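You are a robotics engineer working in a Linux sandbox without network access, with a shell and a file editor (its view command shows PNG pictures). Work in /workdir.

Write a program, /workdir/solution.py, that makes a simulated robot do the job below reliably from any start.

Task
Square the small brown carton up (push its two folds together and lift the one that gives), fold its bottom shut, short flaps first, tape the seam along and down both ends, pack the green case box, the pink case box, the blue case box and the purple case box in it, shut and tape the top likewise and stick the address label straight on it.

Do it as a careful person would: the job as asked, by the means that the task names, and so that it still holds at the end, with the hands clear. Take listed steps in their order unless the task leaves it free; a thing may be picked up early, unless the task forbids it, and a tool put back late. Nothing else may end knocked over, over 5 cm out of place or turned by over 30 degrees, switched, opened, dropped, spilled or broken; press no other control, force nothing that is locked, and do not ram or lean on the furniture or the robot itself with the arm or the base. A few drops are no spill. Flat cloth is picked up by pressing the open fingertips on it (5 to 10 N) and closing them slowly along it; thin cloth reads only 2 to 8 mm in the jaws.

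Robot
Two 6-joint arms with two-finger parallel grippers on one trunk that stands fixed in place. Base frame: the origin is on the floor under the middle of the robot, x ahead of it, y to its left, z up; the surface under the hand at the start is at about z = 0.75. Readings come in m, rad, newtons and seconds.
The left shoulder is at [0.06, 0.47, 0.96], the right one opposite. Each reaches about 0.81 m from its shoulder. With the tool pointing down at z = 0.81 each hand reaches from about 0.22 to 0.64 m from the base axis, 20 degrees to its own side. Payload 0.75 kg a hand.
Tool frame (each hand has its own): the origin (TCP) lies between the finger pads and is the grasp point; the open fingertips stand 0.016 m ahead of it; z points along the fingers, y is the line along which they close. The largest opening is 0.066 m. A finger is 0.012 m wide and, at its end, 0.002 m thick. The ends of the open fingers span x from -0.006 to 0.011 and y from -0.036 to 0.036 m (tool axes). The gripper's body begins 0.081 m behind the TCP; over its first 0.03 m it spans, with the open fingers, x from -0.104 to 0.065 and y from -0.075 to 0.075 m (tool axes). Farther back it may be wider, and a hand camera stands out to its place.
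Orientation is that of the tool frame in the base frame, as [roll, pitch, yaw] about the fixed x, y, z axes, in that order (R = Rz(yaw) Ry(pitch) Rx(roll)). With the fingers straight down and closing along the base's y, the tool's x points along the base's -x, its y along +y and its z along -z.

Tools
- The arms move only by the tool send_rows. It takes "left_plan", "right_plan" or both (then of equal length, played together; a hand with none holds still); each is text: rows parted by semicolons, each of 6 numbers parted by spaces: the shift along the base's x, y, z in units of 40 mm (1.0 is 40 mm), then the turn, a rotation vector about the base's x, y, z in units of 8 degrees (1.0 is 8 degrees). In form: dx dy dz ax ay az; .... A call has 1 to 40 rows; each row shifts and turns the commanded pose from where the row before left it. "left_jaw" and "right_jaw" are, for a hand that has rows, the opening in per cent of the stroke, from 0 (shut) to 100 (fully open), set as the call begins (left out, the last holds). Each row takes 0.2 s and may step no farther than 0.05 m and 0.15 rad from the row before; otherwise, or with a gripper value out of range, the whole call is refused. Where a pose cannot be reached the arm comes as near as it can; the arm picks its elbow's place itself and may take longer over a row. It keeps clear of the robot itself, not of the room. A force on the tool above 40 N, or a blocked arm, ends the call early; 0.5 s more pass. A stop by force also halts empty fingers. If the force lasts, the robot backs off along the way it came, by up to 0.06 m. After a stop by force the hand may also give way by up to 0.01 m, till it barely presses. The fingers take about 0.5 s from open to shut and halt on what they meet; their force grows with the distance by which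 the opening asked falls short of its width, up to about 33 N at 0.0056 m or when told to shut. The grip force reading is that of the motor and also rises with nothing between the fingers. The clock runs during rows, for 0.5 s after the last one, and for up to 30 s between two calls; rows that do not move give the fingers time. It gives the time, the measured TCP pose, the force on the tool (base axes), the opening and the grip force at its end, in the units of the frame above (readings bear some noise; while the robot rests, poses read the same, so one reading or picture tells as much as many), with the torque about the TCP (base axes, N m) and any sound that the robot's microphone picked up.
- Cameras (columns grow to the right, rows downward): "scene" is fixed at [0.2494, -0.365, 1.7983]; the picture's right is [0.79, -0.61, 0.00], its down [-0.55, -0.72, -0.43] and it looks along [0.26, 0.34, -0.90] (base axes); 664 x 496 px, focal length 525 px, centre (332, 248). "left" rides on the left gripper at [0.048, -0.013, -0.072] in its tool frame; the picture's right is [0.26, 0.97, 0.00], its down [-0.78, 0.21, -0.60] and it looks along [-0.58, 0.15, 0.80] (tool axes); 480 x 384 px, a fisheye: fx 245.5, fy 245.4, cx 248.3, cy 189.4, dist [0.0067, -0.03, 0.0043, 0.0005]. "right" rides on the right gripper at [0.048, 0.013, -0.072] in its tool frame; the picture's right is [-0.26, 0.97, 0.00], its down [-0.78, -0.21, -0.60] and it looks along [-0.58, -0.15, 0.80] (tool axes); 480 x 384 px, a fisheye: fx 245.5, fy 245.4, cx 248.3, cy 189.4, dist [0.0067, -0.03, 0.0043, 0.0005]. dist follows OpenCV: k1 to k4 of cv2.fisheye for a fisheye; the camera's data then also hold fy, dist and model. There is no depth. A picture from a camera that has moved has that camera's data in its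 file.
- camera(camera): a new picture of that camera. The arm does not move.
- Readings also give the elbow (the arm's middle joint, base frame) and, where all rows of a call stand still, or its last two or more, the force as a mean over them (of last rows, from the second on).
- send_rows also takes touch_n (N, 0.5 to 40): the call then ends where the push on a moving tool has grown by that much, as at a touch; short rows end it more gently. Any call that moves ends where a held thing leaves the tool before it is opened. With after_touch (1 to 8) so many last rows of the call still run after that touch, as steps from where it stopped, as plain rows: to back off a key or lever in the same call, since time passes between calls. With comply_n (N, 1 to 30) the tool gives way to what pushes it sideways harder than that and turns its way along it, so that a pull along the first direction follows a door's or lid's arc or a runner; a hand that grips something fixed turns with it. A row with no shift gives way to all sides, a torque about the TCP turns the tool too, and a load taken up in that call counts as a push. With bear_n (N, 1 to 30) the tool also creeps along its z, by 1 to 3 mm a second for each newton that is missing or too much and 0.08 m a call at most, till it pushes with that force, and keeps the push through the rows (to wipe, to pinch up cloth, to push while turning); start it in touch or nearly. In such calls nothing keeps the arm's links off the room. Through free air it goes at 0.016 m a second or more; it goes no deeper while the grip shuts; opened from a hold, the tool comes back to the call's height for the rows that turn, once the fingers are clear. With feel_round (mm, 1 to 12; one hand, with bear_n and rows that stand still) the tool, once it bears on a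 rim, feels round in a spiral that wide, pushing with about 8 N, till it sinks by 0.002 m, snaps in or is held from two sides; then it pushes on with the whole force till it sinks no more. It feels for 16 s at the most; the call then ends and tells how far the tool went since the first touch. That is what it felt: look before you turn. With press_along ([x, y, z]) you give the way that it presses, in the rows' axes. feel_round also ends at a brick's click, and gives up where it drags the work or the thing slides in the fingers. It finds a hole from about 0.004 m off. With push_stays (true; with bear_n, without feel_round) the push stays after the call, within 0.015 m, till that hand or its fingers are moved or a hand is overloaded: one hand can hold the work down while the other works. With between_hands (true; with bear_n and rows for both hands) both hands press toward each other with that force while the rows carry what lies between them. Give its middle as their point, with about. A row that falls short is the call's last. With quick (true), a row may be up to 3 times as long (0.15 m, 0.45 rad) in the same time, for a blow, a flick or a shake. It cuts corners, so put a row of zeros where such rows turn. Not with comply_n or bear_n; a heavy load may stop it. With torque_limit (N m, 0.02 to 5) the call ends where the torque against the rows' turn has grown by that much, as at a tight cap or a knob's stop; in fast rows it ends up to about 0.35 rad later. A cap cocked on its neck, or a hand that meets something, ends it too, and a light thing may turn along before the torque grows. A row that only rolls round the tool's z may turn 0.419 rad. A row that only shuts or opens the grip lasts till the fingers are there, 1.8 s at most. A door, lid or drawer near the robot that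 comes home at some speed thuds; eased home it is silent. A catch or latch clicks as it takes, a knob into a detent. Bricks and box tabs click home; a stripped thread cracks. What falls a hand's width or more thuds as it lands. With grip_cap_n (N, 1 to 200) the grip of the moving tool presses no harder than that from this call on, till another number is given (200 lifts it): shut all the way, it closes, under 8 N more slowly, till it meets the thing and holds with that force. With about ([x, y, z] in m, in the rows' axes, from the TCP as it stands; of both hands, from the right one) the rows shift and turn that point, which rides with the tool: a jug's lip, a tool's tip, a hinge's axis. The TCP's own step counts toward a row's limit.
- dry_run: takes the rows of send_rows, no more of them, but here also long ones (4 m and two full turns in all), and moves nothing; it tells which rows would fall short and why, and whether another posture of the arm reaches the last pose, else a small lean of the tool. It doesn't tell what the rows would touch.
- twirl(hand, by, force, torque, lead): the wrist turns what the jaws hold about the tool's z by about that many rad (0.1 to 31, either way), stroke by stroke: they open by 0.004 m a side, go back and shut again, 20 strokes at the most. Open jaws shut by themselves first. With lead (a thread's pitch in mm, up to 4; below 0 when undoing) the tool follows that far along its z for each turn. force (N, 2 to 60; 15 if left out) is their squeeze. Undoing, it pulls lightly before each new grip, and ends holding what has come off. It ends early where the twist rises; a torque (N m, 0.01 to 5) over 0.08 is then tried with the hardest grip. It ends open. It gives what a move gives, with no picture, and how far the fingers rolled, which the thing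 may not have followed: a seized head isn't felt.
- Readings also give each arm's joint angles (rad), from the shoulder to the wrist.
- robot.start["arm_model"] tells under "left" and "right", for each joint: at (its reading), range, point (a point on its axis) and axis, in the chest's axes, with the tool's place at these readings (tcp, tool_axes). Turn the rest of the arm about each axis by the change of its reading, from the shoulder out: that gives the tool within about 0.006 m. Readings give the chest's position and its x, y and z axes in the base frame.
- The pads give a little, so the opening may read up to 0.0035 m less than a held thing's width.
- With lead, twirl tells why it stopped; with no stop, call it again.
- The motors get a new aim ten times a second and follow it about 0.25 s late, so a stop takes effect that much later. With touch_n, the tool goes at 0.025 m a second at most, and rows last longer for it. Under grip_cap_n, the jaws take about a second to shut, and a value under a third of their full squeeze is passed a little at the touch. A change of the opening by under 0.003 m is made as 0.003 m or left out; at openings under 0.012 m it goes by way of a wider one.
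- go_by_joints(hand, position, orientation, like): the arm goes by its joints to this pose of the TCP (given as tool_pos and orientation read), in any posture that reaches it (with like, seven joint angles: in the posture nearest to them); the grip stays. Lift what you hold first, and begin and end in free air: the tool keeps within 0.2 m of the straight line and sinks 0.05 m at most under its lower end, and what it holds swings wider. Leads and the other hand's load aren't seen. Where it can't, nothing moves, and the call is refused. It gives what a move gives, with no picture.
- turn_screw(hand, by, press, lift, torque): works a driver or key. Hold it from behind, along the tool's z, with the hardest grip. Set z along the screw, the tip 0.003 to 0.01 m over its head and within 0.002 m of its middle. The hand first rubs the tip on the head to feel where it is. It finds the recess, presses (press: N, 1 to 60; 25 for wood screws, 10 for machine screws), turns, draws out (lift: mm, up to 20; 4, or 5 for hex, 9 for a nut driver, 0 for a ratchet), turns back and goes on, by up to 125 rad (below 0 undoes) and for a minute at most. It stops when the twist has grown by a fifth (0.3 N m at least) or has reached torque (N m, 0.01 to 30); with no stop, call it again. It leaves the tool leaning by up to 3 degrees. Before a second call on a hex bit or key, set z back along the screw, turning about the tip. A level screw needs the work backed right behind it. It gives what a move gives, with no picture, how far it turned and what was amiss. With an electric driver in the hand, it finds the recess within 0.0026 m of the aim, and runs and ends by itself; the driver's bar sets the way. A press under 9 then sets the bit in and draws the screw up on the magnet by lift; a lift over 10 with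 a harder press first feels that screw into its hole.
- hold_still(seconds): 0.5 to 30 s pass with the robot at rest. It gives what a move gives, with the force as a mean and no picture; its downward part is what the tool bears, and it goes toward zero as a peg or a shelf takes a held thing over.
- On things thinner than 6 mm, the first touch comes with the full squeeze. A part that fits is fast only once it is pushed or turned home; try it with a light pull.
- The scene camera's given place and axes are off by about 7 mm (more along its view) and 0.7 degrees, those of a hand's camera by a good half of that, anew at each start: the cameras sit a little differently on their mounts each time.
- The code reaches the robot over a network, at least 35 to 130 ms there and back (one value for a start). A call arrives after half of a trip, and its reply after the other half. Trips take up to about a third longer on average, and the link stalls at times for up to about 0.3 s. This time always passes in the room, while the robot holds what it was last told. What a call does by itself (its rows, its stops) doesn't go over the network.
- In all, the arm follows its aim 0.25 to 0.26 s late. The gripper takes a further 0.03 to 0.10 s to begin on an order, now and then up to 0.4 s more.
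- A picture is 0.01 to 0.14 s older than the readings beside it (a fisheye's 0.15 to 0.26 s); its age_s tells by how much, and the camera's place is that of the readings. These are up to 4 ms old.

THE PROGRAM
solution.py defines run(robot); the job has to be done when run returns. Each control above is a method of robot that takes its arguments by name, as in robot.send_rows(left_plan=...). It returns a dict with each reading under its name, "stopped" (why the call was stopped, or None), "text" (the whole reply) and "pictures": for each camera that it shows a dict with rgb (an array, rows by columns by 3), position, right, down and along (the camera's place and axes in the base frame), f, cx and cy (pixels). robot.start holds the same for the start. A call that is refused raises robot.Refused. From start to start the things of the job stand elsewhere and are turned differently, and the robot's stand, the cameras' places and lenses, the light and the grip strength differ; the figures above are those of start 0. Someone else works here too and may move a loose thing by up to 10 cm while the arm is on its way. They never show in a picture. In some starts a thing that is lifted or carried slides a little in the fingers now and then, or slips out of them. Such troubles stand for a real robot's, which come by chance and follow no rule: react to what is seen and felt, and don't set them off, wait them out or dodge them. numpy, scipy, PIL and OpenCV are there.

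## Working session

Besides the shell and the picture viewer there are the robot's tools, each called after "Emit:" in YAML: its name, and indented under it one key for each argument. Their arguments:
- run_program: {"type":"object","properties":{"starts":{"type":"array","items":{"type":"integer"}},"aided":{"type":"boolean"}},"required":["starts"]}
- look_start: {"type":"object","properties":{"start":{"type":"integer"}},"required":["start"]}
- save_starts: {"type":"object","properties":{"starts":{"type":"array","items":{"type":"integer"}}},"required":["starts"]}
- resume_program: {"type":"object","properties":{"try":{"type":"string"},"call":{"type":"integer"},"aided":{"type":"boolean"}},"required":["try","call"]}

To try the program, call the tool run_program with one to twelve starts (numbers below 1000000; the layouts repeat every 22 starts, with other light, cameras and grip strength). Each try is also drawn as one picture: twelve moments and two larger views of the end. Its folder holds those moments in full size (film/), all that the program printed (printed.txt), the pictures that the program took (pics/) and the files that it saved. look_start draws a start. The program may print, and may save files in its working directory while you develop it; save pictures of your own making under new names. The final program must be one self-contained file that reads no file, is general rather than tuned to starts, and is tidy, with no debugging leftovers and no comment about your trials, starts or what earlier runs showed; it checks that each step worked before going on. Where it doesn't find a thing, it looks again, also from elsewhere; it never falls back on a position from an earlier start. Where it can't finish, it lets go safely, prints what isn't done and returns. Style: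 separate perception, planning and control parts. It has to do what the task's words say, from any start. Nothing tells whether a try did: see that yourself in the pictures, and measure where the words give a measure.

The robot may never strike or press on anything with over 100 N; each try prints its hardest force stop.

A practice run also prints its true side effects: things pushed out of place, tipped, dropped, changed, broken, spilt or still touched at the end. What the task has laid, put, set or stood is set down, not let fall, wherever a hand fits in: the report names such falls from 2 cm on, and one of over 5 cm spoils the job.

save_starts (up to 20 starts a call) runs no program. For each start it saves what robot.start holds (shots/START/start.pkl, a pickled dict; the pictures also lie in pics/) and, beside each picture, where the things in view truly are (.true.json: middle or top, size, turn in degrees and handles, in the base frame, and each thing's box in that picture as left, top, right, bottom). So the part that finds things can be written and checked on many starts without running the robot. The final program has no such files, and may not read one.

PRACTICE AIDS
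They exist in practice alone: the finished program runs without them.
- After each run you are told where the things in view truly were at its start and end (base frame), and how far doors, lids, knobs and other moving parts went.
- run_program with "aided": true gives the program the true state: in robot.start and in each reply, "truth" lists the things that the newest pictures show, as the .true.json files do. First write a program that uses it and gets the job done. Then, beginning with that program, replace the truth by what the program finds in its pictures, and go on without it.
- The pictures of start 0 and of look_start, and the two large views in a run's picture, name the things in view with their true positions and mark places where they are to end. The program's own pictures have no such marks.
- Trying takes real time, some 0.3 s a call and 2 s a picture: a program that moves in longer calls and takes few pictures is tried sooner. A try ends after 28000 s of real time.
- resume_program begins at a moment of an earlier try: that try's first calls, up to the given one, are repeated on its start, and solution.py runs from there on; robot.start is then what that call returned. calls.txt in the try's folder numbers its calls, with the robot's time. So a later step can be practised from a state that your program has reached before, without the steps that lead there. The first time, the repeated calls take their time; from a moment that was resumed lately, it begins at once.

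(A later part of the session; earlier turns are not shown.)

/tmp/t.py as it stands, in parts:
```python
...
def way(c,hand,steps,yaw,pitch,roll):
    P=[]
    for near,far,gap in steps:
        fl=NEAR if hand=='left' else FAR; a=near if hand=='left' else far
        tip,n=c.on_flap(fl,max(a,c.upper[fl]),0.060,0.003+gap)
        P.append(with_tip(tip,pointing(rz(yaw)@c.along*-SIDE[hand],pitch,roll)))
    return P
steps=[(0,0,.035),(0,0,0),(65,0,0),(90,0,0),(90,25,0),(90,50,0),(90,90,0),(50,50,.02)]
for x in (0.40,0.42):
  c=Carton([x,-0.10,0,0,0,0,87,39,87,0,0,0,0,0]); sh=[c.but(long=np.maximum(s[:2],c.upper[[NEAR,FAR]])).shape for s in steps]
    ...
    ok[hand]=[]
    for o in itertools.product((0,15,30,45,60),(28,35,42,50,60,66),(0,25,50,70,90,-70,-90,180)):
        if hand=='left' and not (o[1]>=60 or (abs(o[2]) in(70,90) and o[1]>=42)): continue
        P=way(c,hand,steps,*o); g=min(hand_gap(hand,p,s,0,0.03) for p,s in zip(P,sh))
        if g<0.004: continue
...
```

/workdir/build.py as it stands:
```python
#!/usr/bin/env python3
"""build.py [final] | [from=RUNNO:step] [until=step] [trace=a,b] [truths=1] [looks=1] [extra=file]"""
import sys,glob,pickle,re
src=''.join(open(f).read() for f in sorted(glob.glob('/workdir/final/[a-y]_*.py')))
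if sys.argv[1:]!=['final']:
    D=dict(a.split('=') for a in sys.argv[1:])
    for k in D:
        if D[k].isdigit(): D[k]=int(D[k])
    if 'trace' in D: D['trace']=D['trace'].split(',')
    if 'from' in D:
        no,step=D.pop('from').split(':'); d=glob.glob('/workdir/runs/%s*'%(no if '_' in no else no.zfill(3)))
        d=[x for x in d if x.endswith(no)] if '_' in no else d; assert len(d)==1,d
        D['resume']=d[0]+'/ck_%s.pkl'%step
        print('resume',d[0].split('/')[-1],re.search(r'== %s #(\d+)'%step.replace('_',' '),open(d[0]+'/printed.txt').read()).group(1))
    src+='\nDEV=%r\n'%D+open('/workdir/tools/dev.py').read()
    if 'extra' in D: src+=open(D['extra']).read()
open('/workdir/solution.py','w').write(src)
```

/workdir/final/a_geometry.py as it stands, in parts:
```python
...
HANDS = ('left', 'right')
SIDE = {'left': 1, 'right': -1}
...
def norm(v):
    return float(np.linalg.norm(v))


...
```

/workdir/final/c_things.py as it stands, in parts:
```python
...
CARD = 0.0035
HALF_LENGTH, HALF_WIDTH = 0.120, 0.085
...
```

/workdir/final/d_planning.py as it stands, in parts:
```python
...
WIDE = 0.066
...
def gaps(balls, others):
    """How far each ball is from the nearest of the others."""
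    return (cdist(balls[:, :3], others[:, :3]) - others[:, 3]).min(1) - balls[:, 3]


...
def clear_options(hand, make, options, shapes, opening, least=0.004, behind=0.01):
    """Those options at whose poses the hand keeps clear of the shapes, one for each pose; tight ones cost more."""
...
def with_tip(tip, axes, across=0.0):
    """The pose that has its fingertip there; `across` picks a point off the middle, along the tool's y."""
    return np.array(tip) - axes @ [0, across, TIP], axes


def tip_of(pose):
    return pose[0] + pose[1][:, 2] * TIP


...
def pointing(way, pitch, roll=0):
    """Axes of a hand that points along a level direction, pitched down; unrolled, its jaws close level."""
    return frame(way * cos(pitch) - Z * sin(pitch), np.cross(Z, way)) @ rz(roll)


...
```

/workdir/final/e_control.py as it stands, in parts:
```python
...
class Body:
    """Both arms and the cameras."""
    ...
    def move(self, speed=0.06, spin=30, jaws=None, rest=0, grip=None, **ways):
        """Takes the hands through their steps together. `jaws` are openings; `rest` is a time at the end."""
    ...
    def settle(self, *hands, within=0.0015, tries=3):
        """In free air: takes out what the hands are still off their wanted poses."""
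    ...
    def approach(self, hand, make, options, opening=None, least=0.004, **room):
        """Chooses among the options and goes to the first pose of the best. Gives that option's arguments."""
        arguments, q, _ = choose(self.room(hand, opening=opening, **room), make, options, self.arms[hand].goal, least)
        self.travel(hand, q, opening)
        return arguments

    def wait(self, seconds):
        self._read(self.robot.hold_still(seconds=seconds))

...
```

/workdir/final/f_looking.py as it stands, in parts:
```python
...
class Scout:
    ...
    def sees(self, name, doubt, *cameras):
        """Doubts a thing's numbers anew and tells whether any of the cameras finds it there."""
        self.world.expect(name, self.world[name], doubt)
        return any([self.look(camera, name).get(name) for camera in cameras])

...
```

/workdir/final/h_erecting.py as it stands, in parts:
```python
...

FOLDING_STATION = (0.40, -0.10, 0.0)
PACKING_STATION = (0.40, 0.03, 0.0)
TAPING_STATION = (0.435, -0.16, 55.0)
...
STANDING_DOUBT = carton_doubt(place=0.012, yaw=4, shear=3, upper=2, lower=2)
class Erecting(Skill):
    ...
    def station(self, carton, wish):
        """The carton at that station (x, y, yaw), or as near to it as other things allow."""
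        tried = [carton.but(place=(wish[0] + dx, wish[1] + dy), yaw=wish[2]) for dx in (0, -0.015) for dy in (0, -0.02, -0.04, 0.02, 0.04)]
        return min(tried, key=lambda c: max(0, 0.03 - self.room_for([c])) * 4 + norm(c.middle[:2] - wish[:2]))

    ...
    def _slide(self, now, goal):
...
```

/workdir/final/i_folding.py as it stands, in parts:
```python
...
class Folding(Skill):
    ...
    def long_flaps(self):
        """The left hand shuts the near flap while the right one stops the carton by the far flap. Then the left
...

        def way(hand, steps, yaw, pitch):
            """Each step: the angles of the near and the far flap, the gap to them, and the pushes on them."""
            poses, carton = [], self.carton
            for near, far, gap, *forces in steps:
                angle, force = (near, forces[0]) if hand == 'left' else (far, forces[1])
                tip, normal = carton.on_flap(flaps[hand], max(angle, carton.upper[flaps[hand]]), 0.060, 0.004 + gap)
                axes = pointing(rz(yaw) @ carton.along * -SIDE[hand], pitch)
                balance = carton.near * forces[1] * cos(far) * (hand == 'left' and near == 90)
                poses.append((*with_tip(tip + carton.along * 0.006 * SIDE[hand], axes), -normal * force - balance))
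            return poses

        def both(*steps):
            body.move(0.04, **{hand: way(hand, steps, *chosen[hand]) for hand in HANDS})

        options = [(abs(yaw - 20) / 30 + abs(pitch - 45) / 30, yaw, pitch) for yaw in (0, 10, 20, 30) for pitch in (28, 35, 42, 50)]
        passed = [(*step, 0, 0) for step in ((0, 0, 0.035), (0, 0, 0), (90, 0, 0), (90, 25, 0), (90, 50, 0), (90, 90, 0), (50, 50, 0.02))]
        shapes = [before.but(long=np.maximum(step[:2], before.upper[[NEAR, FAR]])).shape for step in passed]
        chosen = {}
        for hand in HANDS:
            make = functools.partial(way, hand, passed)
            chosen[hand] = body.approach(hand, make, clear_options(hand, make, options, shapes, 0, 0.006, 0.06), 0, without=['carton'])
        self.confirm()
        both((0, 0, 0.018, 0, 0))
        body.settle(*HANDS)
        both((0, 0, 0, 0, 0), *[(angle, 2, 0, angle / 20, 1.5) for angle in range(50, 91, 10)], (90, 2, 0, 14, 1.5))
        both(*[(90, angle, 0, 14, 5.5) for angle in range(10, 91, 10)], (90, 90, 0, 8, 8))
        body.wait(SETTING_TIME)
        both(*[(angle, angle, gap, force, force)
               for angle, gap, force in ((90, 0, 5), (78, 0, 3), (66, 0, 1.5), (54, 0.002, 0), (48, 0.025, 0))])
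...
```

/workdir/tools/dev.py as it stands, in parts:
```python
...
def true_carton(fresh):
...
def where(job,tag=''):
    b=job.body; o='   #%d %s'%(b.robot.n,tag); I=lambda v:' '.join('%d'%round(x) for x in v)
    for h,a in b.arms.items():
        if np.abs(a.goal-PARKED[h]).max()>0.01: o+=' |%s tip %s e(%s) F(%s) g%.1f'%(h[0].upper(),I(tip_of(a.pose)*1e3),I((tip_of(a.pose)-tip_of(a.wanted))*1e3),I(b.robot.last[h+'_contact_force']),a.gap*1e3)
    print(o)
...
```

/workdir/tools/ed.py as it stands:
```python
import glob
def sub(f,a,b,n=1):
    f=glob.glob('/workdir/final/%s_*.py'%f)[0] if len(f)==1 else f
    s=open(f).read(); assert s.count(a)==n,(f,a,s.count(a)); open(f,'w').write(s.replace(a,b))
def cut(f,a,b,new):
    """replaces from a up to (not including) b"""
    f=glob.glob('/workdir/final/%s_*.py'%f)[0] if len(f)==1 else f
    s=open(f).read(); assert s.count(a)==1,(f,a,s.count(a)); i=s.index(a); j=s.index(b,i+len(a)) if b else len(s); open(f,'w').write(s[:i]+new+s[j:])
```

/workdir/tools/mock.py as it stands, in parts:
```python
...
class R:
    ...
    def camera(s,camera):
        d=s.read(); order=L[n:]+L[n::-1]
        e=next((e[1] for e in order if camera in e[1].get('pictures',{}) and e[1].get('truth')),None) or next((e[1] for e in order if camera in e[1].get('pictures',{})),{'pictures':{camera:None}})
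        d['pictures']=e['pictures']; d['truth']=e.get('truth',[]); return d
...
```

```bash
cd /workdir; sed -i 's/hand_gap(hand,p,s,0,0.03)/hand_gap(hand,p,s,0,0.06)/; s/(0,15,30,45,60),(28/(0,10,20,30,45,60),(28/; s/for x in (0.40,0.42)/for x in (0.40,0.415,0.43)/' /tmp/t.py; python3 /tmp/t.py
```

```text
0.4 67 60
  0.12 L(20, 50, -90) R(0, 50, 180) gaps 13 17 mutual 36 strain 0.00 0.09
  0.12 L(20, 50, -70) R(0, 50, 180) gaps 21 17 mutual 36 strain 0.00 0.09
  0.12 L(20, 50, 70) R(0, 50, 180) gaps 18 17 mutual 37 strain 0.00 0.09
  0.12 L(30, 50, -90) R(0, 50, 180) gaps 26 17 mutual 38 strain 0.00 0.09
  0.12 L(30, 50, -70) R(0, 50, 180) gaps 26 17 mutual 37 strain 0.00 0.09
  0.12 L(30, 50, 70) R(0, 50, 180) gaps 26 17 mutual 39 strain 0.00 0.09
  0.12 L(30, 50, 90) R(0, 50, 180) gaps 25 17 mutual 38 strain 0.00 0.09
  0.12 L(45, 42, -90) R(0, 50, 50) gaps 14 17 mutual 32 strain 0.00 0.09
0.415 64 30
  0.21 L(30, 42, 70) R(0, 42, 180) gaps 11 10 mutual 41 strain 0.00 0.06
  0.21 L(45, 42, -90) R(0, 42, 180) gaps 14 10 mutual 41 strain 0.00 0.06
  0.21 L(45, 42, -70) R(0, 42, 180) gaps 13 10 mutual 40 strain 0.00 0.06
  0.21 L(45, 42, 70) R(0, 42, 180) gaps 23 10 mutual 42 strain 0.00 0.06
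  0.21 L(45, 42, 90) R(0, 42, 180) gaps 14 10 mutual 41 strain 0.00 0.06
  0.22 L(30, 50, -90) R(0, 42, 180) gaps 26 10 mutual 39 strain 0.00 0.06
  0.22 L(30, 50, -70) R(0, 42, 180) gaps 26 10 mutual 38 strain 0.00 0.06
  0.22 L(30, 50, 70) R(0, 42, 180) gaps 26 10 mutual 40 strain 0.00 0.06
0.43 40 21
  0.42 L(30, 42, 70) R(0, 42, 180) gaps 11 10 mutual 41 strain 0.00 0.22
  0.42 L(45, 42, -90) R(0, 42, 180) gaps 14 10 mutual 41 strain 0.00 0.22
  0.42 L(45, 42, -70) R(0, 42, 180) gaps 13 10 mutual 40 strain 0.00 0.22
  0.42 L(45, 42, 70) R(0, 42, 180) gaps 23 10 mutual 42 strain 0.00 0.22
  0.42 L(45, 42, 90) R(0, 42, 180) gaps 14 10 mutual 41 strain 0.00 0.22
  0.43 L(60, 42, -90) R(0, 42, 180) gaps 27 10 mutual 42 strain 0.03 0.22
  0.43 L(60, 42, -70) R(0, 42, 180) gaps 21 10 mutual 41 strain 0.03 0.22
  0.43 L(60, 42, 70) R(0, 42, 180) gaps 29 10 mutual 43 strain 0.03 0.22
```

```bash
cd /workdir; PYTHONPATH=tools python3 - <<'E'
from ed import *
sub('i',"def way(hand, steps, yaw, pitch):","def way(hand, steps, yaw, pitch, roll):")
sub('i',"carton.along * -SIDE[hand], pitch)","carton.along * -SIDE[hand], pitch, roll)")
sub('i',"options = [(abs(yaw - 20) / 30 + abs(pitch - 45) / 30, yaw, pitch) for yaw in (0, 10, 20, 30) for pitch in (28, 35, 42, 50)]",
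'''options = {'left': [(0, yaw, pitch, roll) for yaw in (30, 45) for pitch in (42, 50) for roll in (70, -70)],
                   'right': [(abs(yaw - 10) / 30 + abs(pitch - 42) / 30, yaw, pitch, roll)
                             for yaw in (0, 10, 20) for pitch in (35, 42, 50) for roll in (0, 25)]}''')
sub('i',"chosen[hand] = body.approach(hand, make, clear_options(hand, make, options, shapes, 0, 0.006, 0.06), 0, without=['carton'])",
"fit = clear_options(hand, make, options[hand], shapes, 0, 0.006, 0.06)\n            chosen[hand] = body.approach(hand, make, fit, 0, without=['carton'])")
sub('i',"0.060, 0.004 + gap)","0.055, 0.002 + gap)")
sub('h',"FOLDING_STATION = (0.40,","FOLDING_STATION = (0.415,")
E
cat >> /tmp/t.py <<'E'
  print('min mutual',min((min(gaps(u,v).min() for u,v in zip(a[3],b[3])),a[0],b[0]) for a in ok['left'] for b in ok['right'] if a[0][0] in(30,45) and a[0][1] in (42,50) and abs(a[0][2])==70 and b[0][0]<=20 and 35<=b[0][1]<=50 and b[0][2] in (0,25)))
E
python3 /tmp/t.py | grep min; ./build.py from=064:b_fork until=b_gun extra=/tmp/x1.py
cat > /tmp/x1.py <<'E'
def dev_b_long(job):
    f=job.folding; body=job.body
    om=Body.move
    def mv(self,speed=0.06,*a,**k):
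        L=k.get('left')
        if isinstance(L,list) and len(L)>8 and 'right' in k:
            print(np.round(L[0][1],2).T.tolist())
            for i in range(0,len(L),3):
                om(self,speed,left=L[i:i+3],right=k['right'][i:i+3])
                where(job); self.robot.camera(camera='scene'); print('     ',true_carton(self.robot.fresh))
            return
        return om(self,speed,*a,**k)
    Body.move=mv
    f.long_flaps(); Body.move=om
E
./build.py from=064:b_fork until=b_gun extra=/tmp/x1.py
```

```text
min mutual (np.float64(0.019677230763566894), (45, 50, -70), (0, 50, 25))
min mutual (np.float64(0.019677230763566894), (45, 50, -70), (0, 50, 25))
min mutual (np.float64(0.019677230763566894), (45, 50, -70), (0, 50, 25))
resume 064_start1 261
resume 064_start1 261
```

Emit:
resume_program:
  try: "064_start1"
  call: 261
  aided: true

```text
start 1: the program ran to its end; ended at 526 s after 46 calls; force stops 0; side effects: none; picture: runs/070_start1/film.png
truly, at the start (base frame, m): green case box middle [0.346, 0.102, 0.769], turned -41.0 degrees; small brown carton inside top [0.435, -0.085, 0.838], turned -90.0 degrees; pink case box middle [0.376, 0.24, 0.769], turned 170.0 degrees; blue case box middle [0.487, 0.139, 0.769], turned 90.0 degrees; purple case box middle [0.692, -0.273, 0.769], turned -83.0 degrees; address label middle [0.625, 0.16, 0.825], turned -90.0 degrees; small brown carton back bottom flap middle [0.386, -0.255, 0.762], turned to 0.0 degrees (shut 90.0, open 0.0); small brown carton front bottom flap middle [0.386, -0.085, 0.752], turned to 0.0 degrees (shut 90.0, open 0.0); small brown carton back wall middle [0.48, -0.255, 0.762], turned to 178.0 degrees (shut 90.0, open 0.0); small brown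 carton left bottom flap middle [0.39, -0.05, 0.759], turned to 0.0 degrees (shut 90.0, open 0.0); small brown carton left wall middle [0.48, -0.05, 0.759], turned to 2.0 degrees (shut 90.0, open 0.0); small brown carton back top flap middle [0.574, -0.255, 0.762], turned to 0.0 degrees (shut 90.0, open 0.0); small brown carton front top flap middle [0.574, -0.085, 0.752], turned to 0.0 degrees (shut 90.0, open 0.0); small brown carton left top flap middle [0.57, -0.05, 0.759], turned to 0.0 degrees (shut 90.0, open 0.0); red tape gun middle [0.499, -0.503, 0.779], turned 5.0 degrees; label feeder middle [0.651, 0.16, 0.787], turned -90.0 degrees
truly, at the end (base frame, m): small brown carton middle [0.318, -0.293, 0.886], turned -38.0 degrees; green case box middle [0.414, 0.566, 0.769], turned 14.0 degrees; small brown carton inside top [0.372, -0.225, 0.931], turned -38.0 degrees; pink case box middle [0.412, 0.434, 0.769], turned 174.0 degrees; blue case box middle [0.534, 0.434, 0.769], turned 176.0 degrees; purple case box middle [0.536, 0.562, 0.769], turned -170.0 degrees; address label middle [0.625, 0.16, 0.825], turned -90.0 degrees; small brown carton left bottom flap middle [0.31, -0.176, 0.935], turned to 87.6 degrees (shut 90.0, open 0.0); small brown carton back bottom flap middle [0.405, -0.184, 0.963], turned to 53.2 degrees (shut 90.0, open 0.0); small brown carton right wall middle [0.467, -0.301, 0.886], turned to 89.8 degrees (shut 90.0, open 0.0); small brown carton front bottom flap middle [0.339, -0.266, 0.963], turned to 52.5 degrees (shut 90.0, open 0.0); small brown carton left wall middle [0.276, -0.149, 0.886], turned to 89.8 degrees (shut 90.0, open 0.0); small brown carton right bottom flap middle [0.434, -0.274, 0.935], turned to 87.6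 degrees (shut 90.0, open 0.0); small brown carton back wall middle [0.426, -0.157, 0.886], turned to 90.2 degrees (shut 90.0, open 0.0); small brown carton right top flap middle [0.467, -0.301, 0.797], turned to -0.0 degrees (shut 90.0, open 0.0); small brown carton left top flap middle [0.276, -0.149, 0.797], turned to 0.0 degrees (shut 90.0, open 0.0)
truly, parts that move: small brown carton back bottom flap turns from 90 (shut) to 0 (open) degrees: 0 at the start, -0.1 to 90.3 on the way, 53.2 at the end; small brown carton front bottom flap turns from 90 (shut) to 0 (open) degrees: 0 at the start, 0 to 90.3 on the way, 52.5 at the end; small brown carton back wall turns from 90 (shut) to 0 (open) degrees: 178 at the start, 90.2 to 178 on the way, 90.2 at the end; small brown carton left bottom flap turns from 90 (shut) to 0 (open) degrees: 0 at the start, 0 to 90 on the way, 87.6 at the end; small brown carton left wall turns from 90 (shut) to 0 (open) degrees: 2 at the start, 2 to 89.8 on the way, 89.8 at the end; small brown carton back top flap turns from 90 (shut) to 0 (open) degrees: 0 at the start, -0.6 to 0 on the way, -0.6 at the end; small brown carton front top flap turns from 90 (shut) to 0 (open) degrees: 0 at the start, 0 to 2.2 on the way, 1.2 at the end; small brown carton left top flap turns from 90 (shut) to 0 (open) degrees: 0 at the start, 0 to 0 on the way, 0 at the end
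[[0.47, 0.84, -0.25], [0.69, -0.18, 0.7], [0.54, -0.51, -0.67]]
   #270  |L tip 358 -93 938 e(0 -1 -4) F(-5 2 18) g0.0 |R tip 453 -104 989 e(3 -1 3) F(20 8 4) g0.0
      [383 -95 886] yaw 2.2 t [-0.  0. -1.] th [89.3] bot 90 90 90 23 top 0 2 ? ?
   #272  |L tip 357 -93 938 e(0 -1 -4) F(-2 -2 18) g0.0 |R tip 430 -106 973 e(1 -2 5) F(15 6 6) g0.0
      [382 -95 886] yaw 2.2 t [-0.  0. -1.] th [89.3] bot 90 90 90 54 top 0 2 ? ?
   #274  |L tip 358 -92 937 e(0 -1 -4) F(2 -4 18) g0.0 |R tip 418 -105 943 e(0 -1 2) F(4 2 9) g0.0
      [382 -95 886] yaw 2.2 t [-0.  0. -1.] th [89.3] bot 90 90 90 90 top 0 2 ? ?
   #276  |L tip 358 -92 937 e(0 -1 -4) F(1 -2 1) g0.0 |R tip 417 -104 943 e(-1 0 2) F(0 -1 14) g0.0
      [383 -95 886] yaw 2.1 t [-0.  0. -1.] th [89.3] bot 90 90 90 90 top 0 2 ? ?
    est [388 -99 886] yaw 1.8 roll 0 sh -0.6 up [88 53 88 52]
    tru [384 -96 887] yaw 2.2 t [-0. -0. -1.] th [89.3] bot 88 53 88 53 top 0 ? -0 ?
== b long #289 t495 cpu3
FAILED b slide #306 Trouble('the left arm did not get where it was sent') travel:1189 < park:1237 < _slide:1746 < slide:1715 < <lambda>:2078
   #306  |L tip 354 -164 989 e(0 0 0) F(2 -1 -2) g0.0 |R tip 559 -247 885 e(1 -1 -1) F(-8 -1 1) g0.0
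    est [ 435 -160  886] yaw 55.0 roll 0 sh -0.6 up [88 53 88 52]
    tru [ 372 -225  887] yaw 51.5 t [-0. -0. -1.] th [89.8] bot 88 52 88 53 top 0 ? -0 ?
   box err gr 8 -3 -0 | pi 7 -3 -0 | bl 6 -4 -1 | pu 8 -3 -0
```

```bash
cd /workdir; sed -n '290,310p' runs/070_start1/calls.txt | cut -c1-200; cat > /tmp/x1.py <<'E'
def dev_b_slide(job):
    body=job.body
    om=Body.move
    def mv(self,speed=0.06,*a,**k):
        L=k.get('left')
        if isinstance(L,list) and len(L)==4 and 'right' in k:
            for i in range(len(L)):
                om(self,speed,*a,left=L[i],right=k['right'][i])
                where(job); self.robot.camera(camera='scene'); print('     ',true_carton(self.robot.fresh)[:30],[np.round(self.arms[h].joints,1) for h in HANDS])
            return
        return om(self,speed,*a,**k)
    Body.move=mv
    oa=Body.approach
    def ap(self,*a,**k):
        r=oa(self,*a,**k); print('chosen',r); return r
    Body.approach=ap
    job.erecting._slide(job.erecting.carton,job.erecting.station(job.erecting.carton,TAPING_STATION)); Body.move=om
E
./build.py from=070:b_long until=b_slide extra=/tmp/x1.py
```

```text
290 495.4 s camera
291 496.7 s send_rows
292 497.7 s send_rows
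293 497.7 s camera
294 498.8 s send_rows
295 499.8 s send_rows
296 499.8 s camera
297 505.1 s send_rows
298 508.8 s send_rows
299 508.9 s camera
300 511.1 s send_rows
301 516.1 s send_rows
302 517.7 s send_rows
303 520.4 s send_rows
304 523.2 s send_rows
305 524.0 s send_rows
306 526.0 s send_rows
307 526.1 s camera
resume 070_start1 289
```

Emit:
resume_program:
  try: "070_start1"
  call: 289
  aided: true

```text
start 1: the program ran to its end; ended at 554 s after 31 calls; force stops 0; side effects: order gun is still touched; picture: runs/071_start1/film.png
truly, at the start (base frame, m): green case box middle [0.346, 0.102, 0.769], turned -41.0 degrees; small brown carton inside top [0.435, -0.085, 0.838], turned -90.0 degrees; pink case box middle [0.376, 0.24, 0.769], turned 170.0 degrees; blue case box middle [0.487, 0.139, 0.769], turned 90.0 degrees; purple case box middle [0.692, -0.273, 0.769], turned -83.0 degrees; address label middle [0.625, 0.16, 0.825], turned -90.0 degrees; small brown carton back bottom flap middle [0.386, -0.255, 0.762], turned to 0.0 degrees (shut 90.0, open 0.0); small brown carton front bottom flap middle [0.386, -0.085, 0.752], turned to 0.0 degrees (shut 90.0, open 0.0); small brown carton back wall middle [0.48, -0.255, 0.762], turned to 178.0 degrees (shut 90.0, open 0.0); small brown carton left bottom flap middle [0.39, -0.05, 0.759], turned to 0.0 degrees (shut 90.0, open 0.0); small brown carton left wall middle [0.48, -0.05, 0.759], turned to 2.0 degrees (shut 90.0, open 0.0); small brown carton back top flap middle [0.574, -0.255, 0.762], turned to 0.0 degrees (shut 90.0, open 0.0); small brown carton front top flap middle [0.574, -0.085, 0.752], turned to 0.0 degrees (shut 90.0, open 0.0); small brown carton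 left top flap middle [0.57, -0.05, 0.759], turned to 0.0 degrees (shut 90.0, open 0.0); red tape gun middle [0.499, -0.503, 0.779], turned 5.0 degrees; label feeder middle [0.651, 0.16, 0.787], turned -90.0 degrees
truly, at the end (base frame, m): small brown carton middle [0.286, -0.289, 0.886], turned -47.0 degrees; green case box middle [0.414, 0.566, 0.769], turned 14.0 degrees; small brown carton inside top [0.349, -0.23, 0.931], turned -47.0 degrees; pink case box middle [0.412, 0.434, 0.769], turned 174.0 degrees; blue case box middle [0.534, 0.434, 0.769], turned 176.0 degrees; purple case box middle [0.536, 0.562, 0.769], turned -170.0 degrees; address label middle [0.625, 0.16, 0.825], turned -90.0 degrees; red tape gun middle [0.539, -0.51, 0.927], turned 5.0 degrees; small brown carton back bottom flap middle [0.389, -0.195, 0.963], turned to 53.0 degrees (shut 90.0, open 0.0); small brown carton left bottom flap middle [0.296, -0.173, 0.935], turned to 87.9 degrees (shut 90.0, open 0.0); small brown carton left wall middle [0.266, -0.141, 0.886], turned to 89.3 degrees (shut 90.0, open 0.0); small brown carton back wall middle [0.414, -0.171, 0.886], turned to 90.7 degrees (shut 90.0, open 0.0); small brown carton front bottom flap middle [0.311, -0.266, 0.963], turned to 52.6 degrees (shut 90.0, open 0.0); small brown carton right bottom flap middle [0.404, -0.287, 0.935], turned to 87.9 degrees (shut 90.0, open 0.0); small brown carton right wall middle [0.434, -0.319, 0.886], turned to 89.3 degrees (shut 90.0, open 0.0); small brown carton right top flap middle [0.434, -0.319, 0.797], turned to -0.0 degrees (shut 90.0, open 0.0)
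truly, parts that move: small brown carton back bottom flap turns from 90 (shut) to 0 (open) degrees: 0 at the start, -0.1 to 90.3 on the way, 53 at the end; small brown carton front bottom flap turns from 90 (shut) to 0 (open) degrees: 0 at the start, 0 to 90.3 on the way, 52.6 at the end; small brown carton back wall turns from 90 (shut) to 0 (open) degrees: 178 at the start, 90.6 to 178 on the way, 90.7 at the end; small brown carton left bottom flap turns from 90 (shut) to 0 (open) degrees: 0 at the start, 0 to 90 on the way, 87.9 at the end; small brown carton left wall turns from 90 (shut) to 0 (open) degrees: 2 at the start, 2 to 89.4 on the way, 89.3 at the end; small brown carton back top flap turns from 90 (shut) to 0 (open) degrees: 0 at the start, -0.6 to 0.3 on the way, 0.3 at the end; small brown carton front top flap turns from 90 (shut) to 0 (open) degrees: 0 at the start, 0 to 2.2 on the way, 1.2 at the end; small brown carton left top flap turns from 90 (shut) to 0 (open) degrees: 0 at the start, 0 to 0 on the way, 0 at the end
chosen [1, 0, 25, 90]
chosen [0.25, 0, 35, 90]
   #294  |L tip 367 5 889 e(0 -2 4) F(5 0 -6) g0.0 |R tip 431 -234 882 e(-1 2 -4) F(-8 -8 1) g0.0
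      [ 362 -119  887] yaw 14.5 t [- [array([ 0.8,  0.4,  2. , -0.9, -0.6, -1. ]), array([ 0.2,  0.4,  1.9,  1.1,  1.1, -0.6])]
   #296  |L tip 351 -21 889 e(-1 -2 3) F(-6 15 2) g0.0 |R tip 469 -239 883 e(-2 1 -2) F(-7 -6 1) g0.0
      [ 349 -154  887] yaw 27.4 t [  [array([ 1. ,  0.4,  2. , -0.1, -0.4, -1.5]), array([ 0.1,  0.5,  1.7,  1.1,  1.2, -0.6])]
   #298  |L tip 340 -52 888 e(1 -1 3) F(-7 14 3) g0.0 |R tip 506 -237 883 e(-1 1 -3) F(-7 -5 2) g0.0
      [ 351 -195  887] yaw 40.3 t [- [array([ 1.2,  0.5,  1.9,  0.8, -0.5, -2.1]), array([ 0.1,  0.6,  1.5,  1. ,  1.3, -0.5])]
   #300  |L tip 340 -86 892 e(8 2 6) F(-2 11 3) g0.0 |R tip 530 -222 883 e(-8 10 -3) F(-14 -2 0) g0.0
      [ 352 -229  887] yaw 42.5 t [  [array([ 1.3,  0.6,  1.6,  1.4, -0.6, -2.6]), array([ 0.1,  0.8,  1.2,  1. ,  1.4, -0.4])]
    est [ 435 -160  886] yaw 55.0 roll 0 sh -0.6 up [88 53 88 52]
    tru [ 350 -230  886] yaw 43.4 t [-0. -0. -1.] th [89.3] bot 88 53 88 53 top ? 1 ? ?
== b slide #305 t526 cpu1
chosen [41, 0]
   #307 look right car!
   #308 look scene car!
    est [ 435 -160  886] yaw 55.0 roll 0 sh -0.6 up [88 53 88 52]
    tru [ 350 -231  886] yaw 43.4 t [-0.   -0.01 -1.  ] th [89.3] bot 88 53 88 53 top ? 1 -0 ?
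== b gun #317 t548 cpu1
chosen []
FAILED b tape #319 Trouble('the carton is not where it was') confirm:1343 < _hold_flaps:1986 < tape:2021 < do:2096
   #319  |L tip 364 -113 1021 e(1 -4 6) F(-3 12 -1) g65.9 |R tip 513 -534 905 e(2 0 2) F(2 0 -10) g22.0
    est [ 435 -160  886] yaw 55.0 roll 0 sh -0.6 up [88 53 88 52]
    tru [ 350 -230  886] yaw 43.4 t [ 0. -0. -1.] th [89.3] bot 88 53 88 53 top ? ? -0 ?
   box err gr 8 -3 -0 | pi 7 -3 -0 | bl 7 -4 -1 | pu 8 -4 -0
```

```bash
cd /workdir; cat > /tmp/x1.py <<'E'
def dev_b_slide(job):
    body=job.body; E=job.erecting
    def cx():
        body.robot.camera(camera='scene'); return true_carton(body.robot.fresh)[:24]
    for g,pitch,roll in ((0,25,90),(0,25,0),(0,12,0),(WIDE,20,0),(WIDE,10,0),(WIDE,20,180)):
        c=E.carton
        def P(hand,gap,F=0,d=np.zeros(3)):
            out=c.along*SIDE[hand]
            return (*with_tip(c.middle+d+out*(HALF_LENGTH+CARD+0.002+gap),pointing(-out,pitch,roll)),-out*F)
        try:
            for h in HANDS: body.approach(h,lambda:[P(h,0.025),P(h,0)],[(0,)],g,without=['carton'])
        except Trouble as e: print(g,pitch,roll,e); continue
        body.settle(*HANDS); o='%s %s'%((g,pitch,roll),cx())
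        def go(*a,**k): body.move(0.03,**{h:P(h,*a) for h in HANDS},**k); return '%s D%.0f'%(cx(),norm(tip_of(body.arms['left'].pose)-tip_of(body.arms['right'].pose))*1e3)
        go(0); print(o,'| sq',go(0,8,rest=0.4)); print('     x+20',go(0,8,X*0.02),'| z+20',go(0,8,X*0.02+Z*0.02),end=' | 3s '); body.wait(3); print(cx())
        go(0,8,X*0.01); go(0.025,0,X*0.01)
        job.scout.sees('carton',STANDING_DOUBT,'scene')
E
./build.py from=070:b_long until=b_slide extra=/tmp/x1.py
```

```text
resume 070_start1 289
```

Emit:
resume_program:
  try: "070_start1"
  call: 289
  aided: true

```text
start 1: the program ran to its end; ended at 676 s after 152 calls; force stops 0; side effects: order gun is still touched; picture: runs/072_start1/film.png
truly, at the start (base frame, m): green case box middle [0.346, 0.102, 0.769], turned -41.0 degrees; small brown carton inside top [0.435, -0.085, 0.838], turned -90.0 degrees; pink case box middle [0.376, 0.24, 0.769], turned 170.0 degrees; blue case box middle [0.487, 0.139, 0.769], turned 90.0 degrees; purple case box middle [0.692, -0.273, 0.769], turned -83.0 degrees; address label middle [0.625, 0.16, 0.825], turned -90.0 degrees; small brown carton back bottom flap middle [0.386, -0.255, 0.762], turned to 0.0 degrees (shut 90.0, open 0.0); small brown carton front bottom flap middle [0.386, -0.085, 0.752], turned to 0.0 degrees (shut 90.0, open 0.0); small brown carton back wall middle [0.48, -0.255, 0.762], turned to 178.0 degrees (shut 90.0, open 0.0); small brown carton left bottom flap middle [0.39, -0.05, 0.759], turned to 0.0 degrees (shut 90.0, open 0.0); small brown carton left wall middle [0.48, -0.05, 0.759], turned to 2.0 degrees (shut 90.0, open 0.0); small brown carton back top flap middle [0.574, -0.255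, 0.762], turned to 0.0 degrees (shut 90.0, open 0.0); small brown carton front top flap middle [0.574, -0.085, 0.752], turned to 0.0 degrees (shut 90.0, open 0.0); small brown carton left top flap middle [0.57, -0.05, 0.759], turned to 0.0 degrees (shut 90.0, open 0.0); red tape gun middle [0.499, -0.503, 0.779], turned 5.0 degrees; label feeder middle [0.651, 0.16, 0.787], turned -90.0 degrees
truly, at the end (base frame, m): small brown carton middle [0.314, -0.105, 0.886], turned -85.0 degrees; green case box middle [0.414, 0.566, 0.769], turned 14.0 degrees; pink case box middle [0.412, 0.434, 0.769], turned 174.0 degrees; blue case box middle [0.534, 0.434, 0.769], turned 176.0 degrees; purple case box middle [0.536, 0.562, 0.769], turned -170.0 degrees; address label middle [0.625, 0.16, 0.825], turned -90.0 degrees; red tape gun middle [0.404, -0.133, 1.097], turned -86.0 degrees; small brown carton left bottom flap middle [0.393, -0.019, 0.933], turned to 90.0 degrees (shut 90.0, open 0.0); small brown carton back bottom flap middle [0.444, -0.093, 0.937], turned to 90.3 degrees (shut 90.0, open 0.0); small brown carton back wall middle [0.487, -0.089, 0.886], turned to 90.1 degrees (shut 90.0, open 0.0); small brown carton left wall middle [0.389, 0.024, 0.886], turned to 89.9 degrees (shut 90.0, open 0.0); small brown carton front bottom flap middle [0.357, -0.101, 0.937], turned to 90.3 degrees (shut 90.0, open 0.0); small brown carton right bottom flap middle [0.408, -0.176, 0.933], turned to 90.0 degrees (shut 90.0, open 0.0); small brown carton left top flap middle [0.389, 0.024, 0.797], turned to 0.0 degrees (shut 90.0, open 0.0); label feeder middle [0.651, 0.16, 0.787], turned -90.0 degrees; small brown carton right wall middle [0.412, -0.219, 0.886],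 turned to 89.9 degrees (shut 90.0, open 0.0)
truly, parts that move: small brown carton back bottom flap turns from 90 (shut) to 0 (open) degrees: 0 at the start, 0 to 90.3 on the way, 90.3 at the end; small brown carton front bottom flap turns from 90 (shut) to 0 (open) degrees: 0 at the start, 0 to 90.3 on the way, 90.3 at the end; small brown carton back wall turns from 90 (shut) to 0 (open) degrees: 178 at the start, 90 to 178 on the way, 90.1 at the end; small brown carton left bottom flap turns from 90 (shut) to 0 (open) degrees: 0 at the start, 0 to 90 on the way, 90 at the end; small brown carton left wall turns from 90 (shut) to 0 (open) degrees: 2 at the start, 2 to 90 on the way, 89.9 at the end; small brown carton back top flap turns from 90 (shut) to 0 (open) degrees: 0 at the start, 0 to 0.7 on the way, 0.7 at the end; small brown carton front top flap turns from 90 (shut) to 0 (open) degrees: 0 at the start, 0 to 1.2 on the way, 0.8 at the end; small brown carton left top flap turns from 90 (shut) to 0 (open) degrees: 0 at the start, 0 to 0 on the way, 0 at the end
(0, 25, 90) [384 -96 887] yaw 2.2 t  | sq [384 -96 887] yaw 2.2 t  D246
     x+20 [384 -96 886] yaw 2.6 t  D246 | z+20 [384 -96 886] yaw 2.6 t  D246 | 3s [384 -96 886] yaw 2.6 t 
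(0, 25, 0) [384 -97 886] yaw 2.6 t  | sq [383 -96 886] yaw 3.2 t  D247
     x+20 [382 -99 887] yaw 3.7 t  D247 | z+20 [382 -98 887] yaw 3.8 t  D247 | 3s [382 -98 887] yaw 3.8 t 
(0, 12, 0) [383 -98 887] yaw 4.0 t  | sq [382 -97 887] yaw 4.1 t  D246
     x+20 [400 -97 887] yaw 4.3 t  D246 | z+20 [401 -97 908] yaw 4.4 t  D245 | 3s [401 -97 908] yaw 4.2 t 
(0.066, 20, 0) [391 -98 887] yaw 4.3 t  | sq [391 -98 887] yaw 4.8 t  D247
     x+20 [ 392 -100  886] yaw 4.9 D247 | z+20 [ 392 -100  886] yaw 5.0 D247 | 3s [ 392 -100  886] yaw 5.0
(0.066, 10, 0) [ 391 -100  887] yaw 4.8 | sq [391 -98 888] yaw 4.7 t  D246
     x+20 [411 -99 887] yaw 4.5 t  D246 | z+20 [412 -99 901] yaw 4.6 t  D246 | 3s [412 -98 901] yaw 4.6 t 
(0.066, 20, 180) [400 -98 886] yaw 5.0 t  | sq [400 -96 886] yaw 5.0 t  D251
     x+20 [400 -98 887] yaw 5.2 t  D251 | z+20 [400 -98 887] yaw 5.1 t  D251 | 3s [400 -97 886] yaw 5.0 t 
    est [ 404 -101  886] yaw 4.8 roll 0 sh 0.0 up [88 53 88 52]
    tru [400 -98 887] yaw 5.1 t [-0. -0. -1.] th [89.9] bot 88 52 88 52 top 0 ? -0 ?
== b slide #412 t618 cpu4
   #414 look right gun!
    est [ 404 -101  886] yaw 4.8 roll 0 sh 0.0 up [88 53 88 52]
    tru [400 -97 887] yaw 5.2 t [ 0. -0. -1.] th [89.9] bot 88 52 ? 52 top 0 1 ? 1
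== b gun #422 t635 cpu1
  #437 heard rip
  #438 heard rip, rip, rip
FAILED b tape #440 NoRoom('the left hand has no room for the next move') choose:922 < approach:1193 < _hold_side:2001 < tape:2031 < do:2096
   #440  |L tip 535 17 977 e(0 -2 -2) F(-12 8 -1) g65.5 |R tip 424 -102 1111 e(-1 0 -3) F(-4 -9 -1) g22.3
    est [ 404 -100  886] yaw 4.8 roll 0 sh 0.0 up [90 90 90 90]
    tru [400 -97 886] yaw 5.3 t [-0.  0. -1.] th [89.9] bot 90 90 90 90 top 0 ? ? ?
   box err gr 8 -3 -0 | pi 7 -3 -0 | bl 7 -4 -1 | pu 8 -3 -0
```

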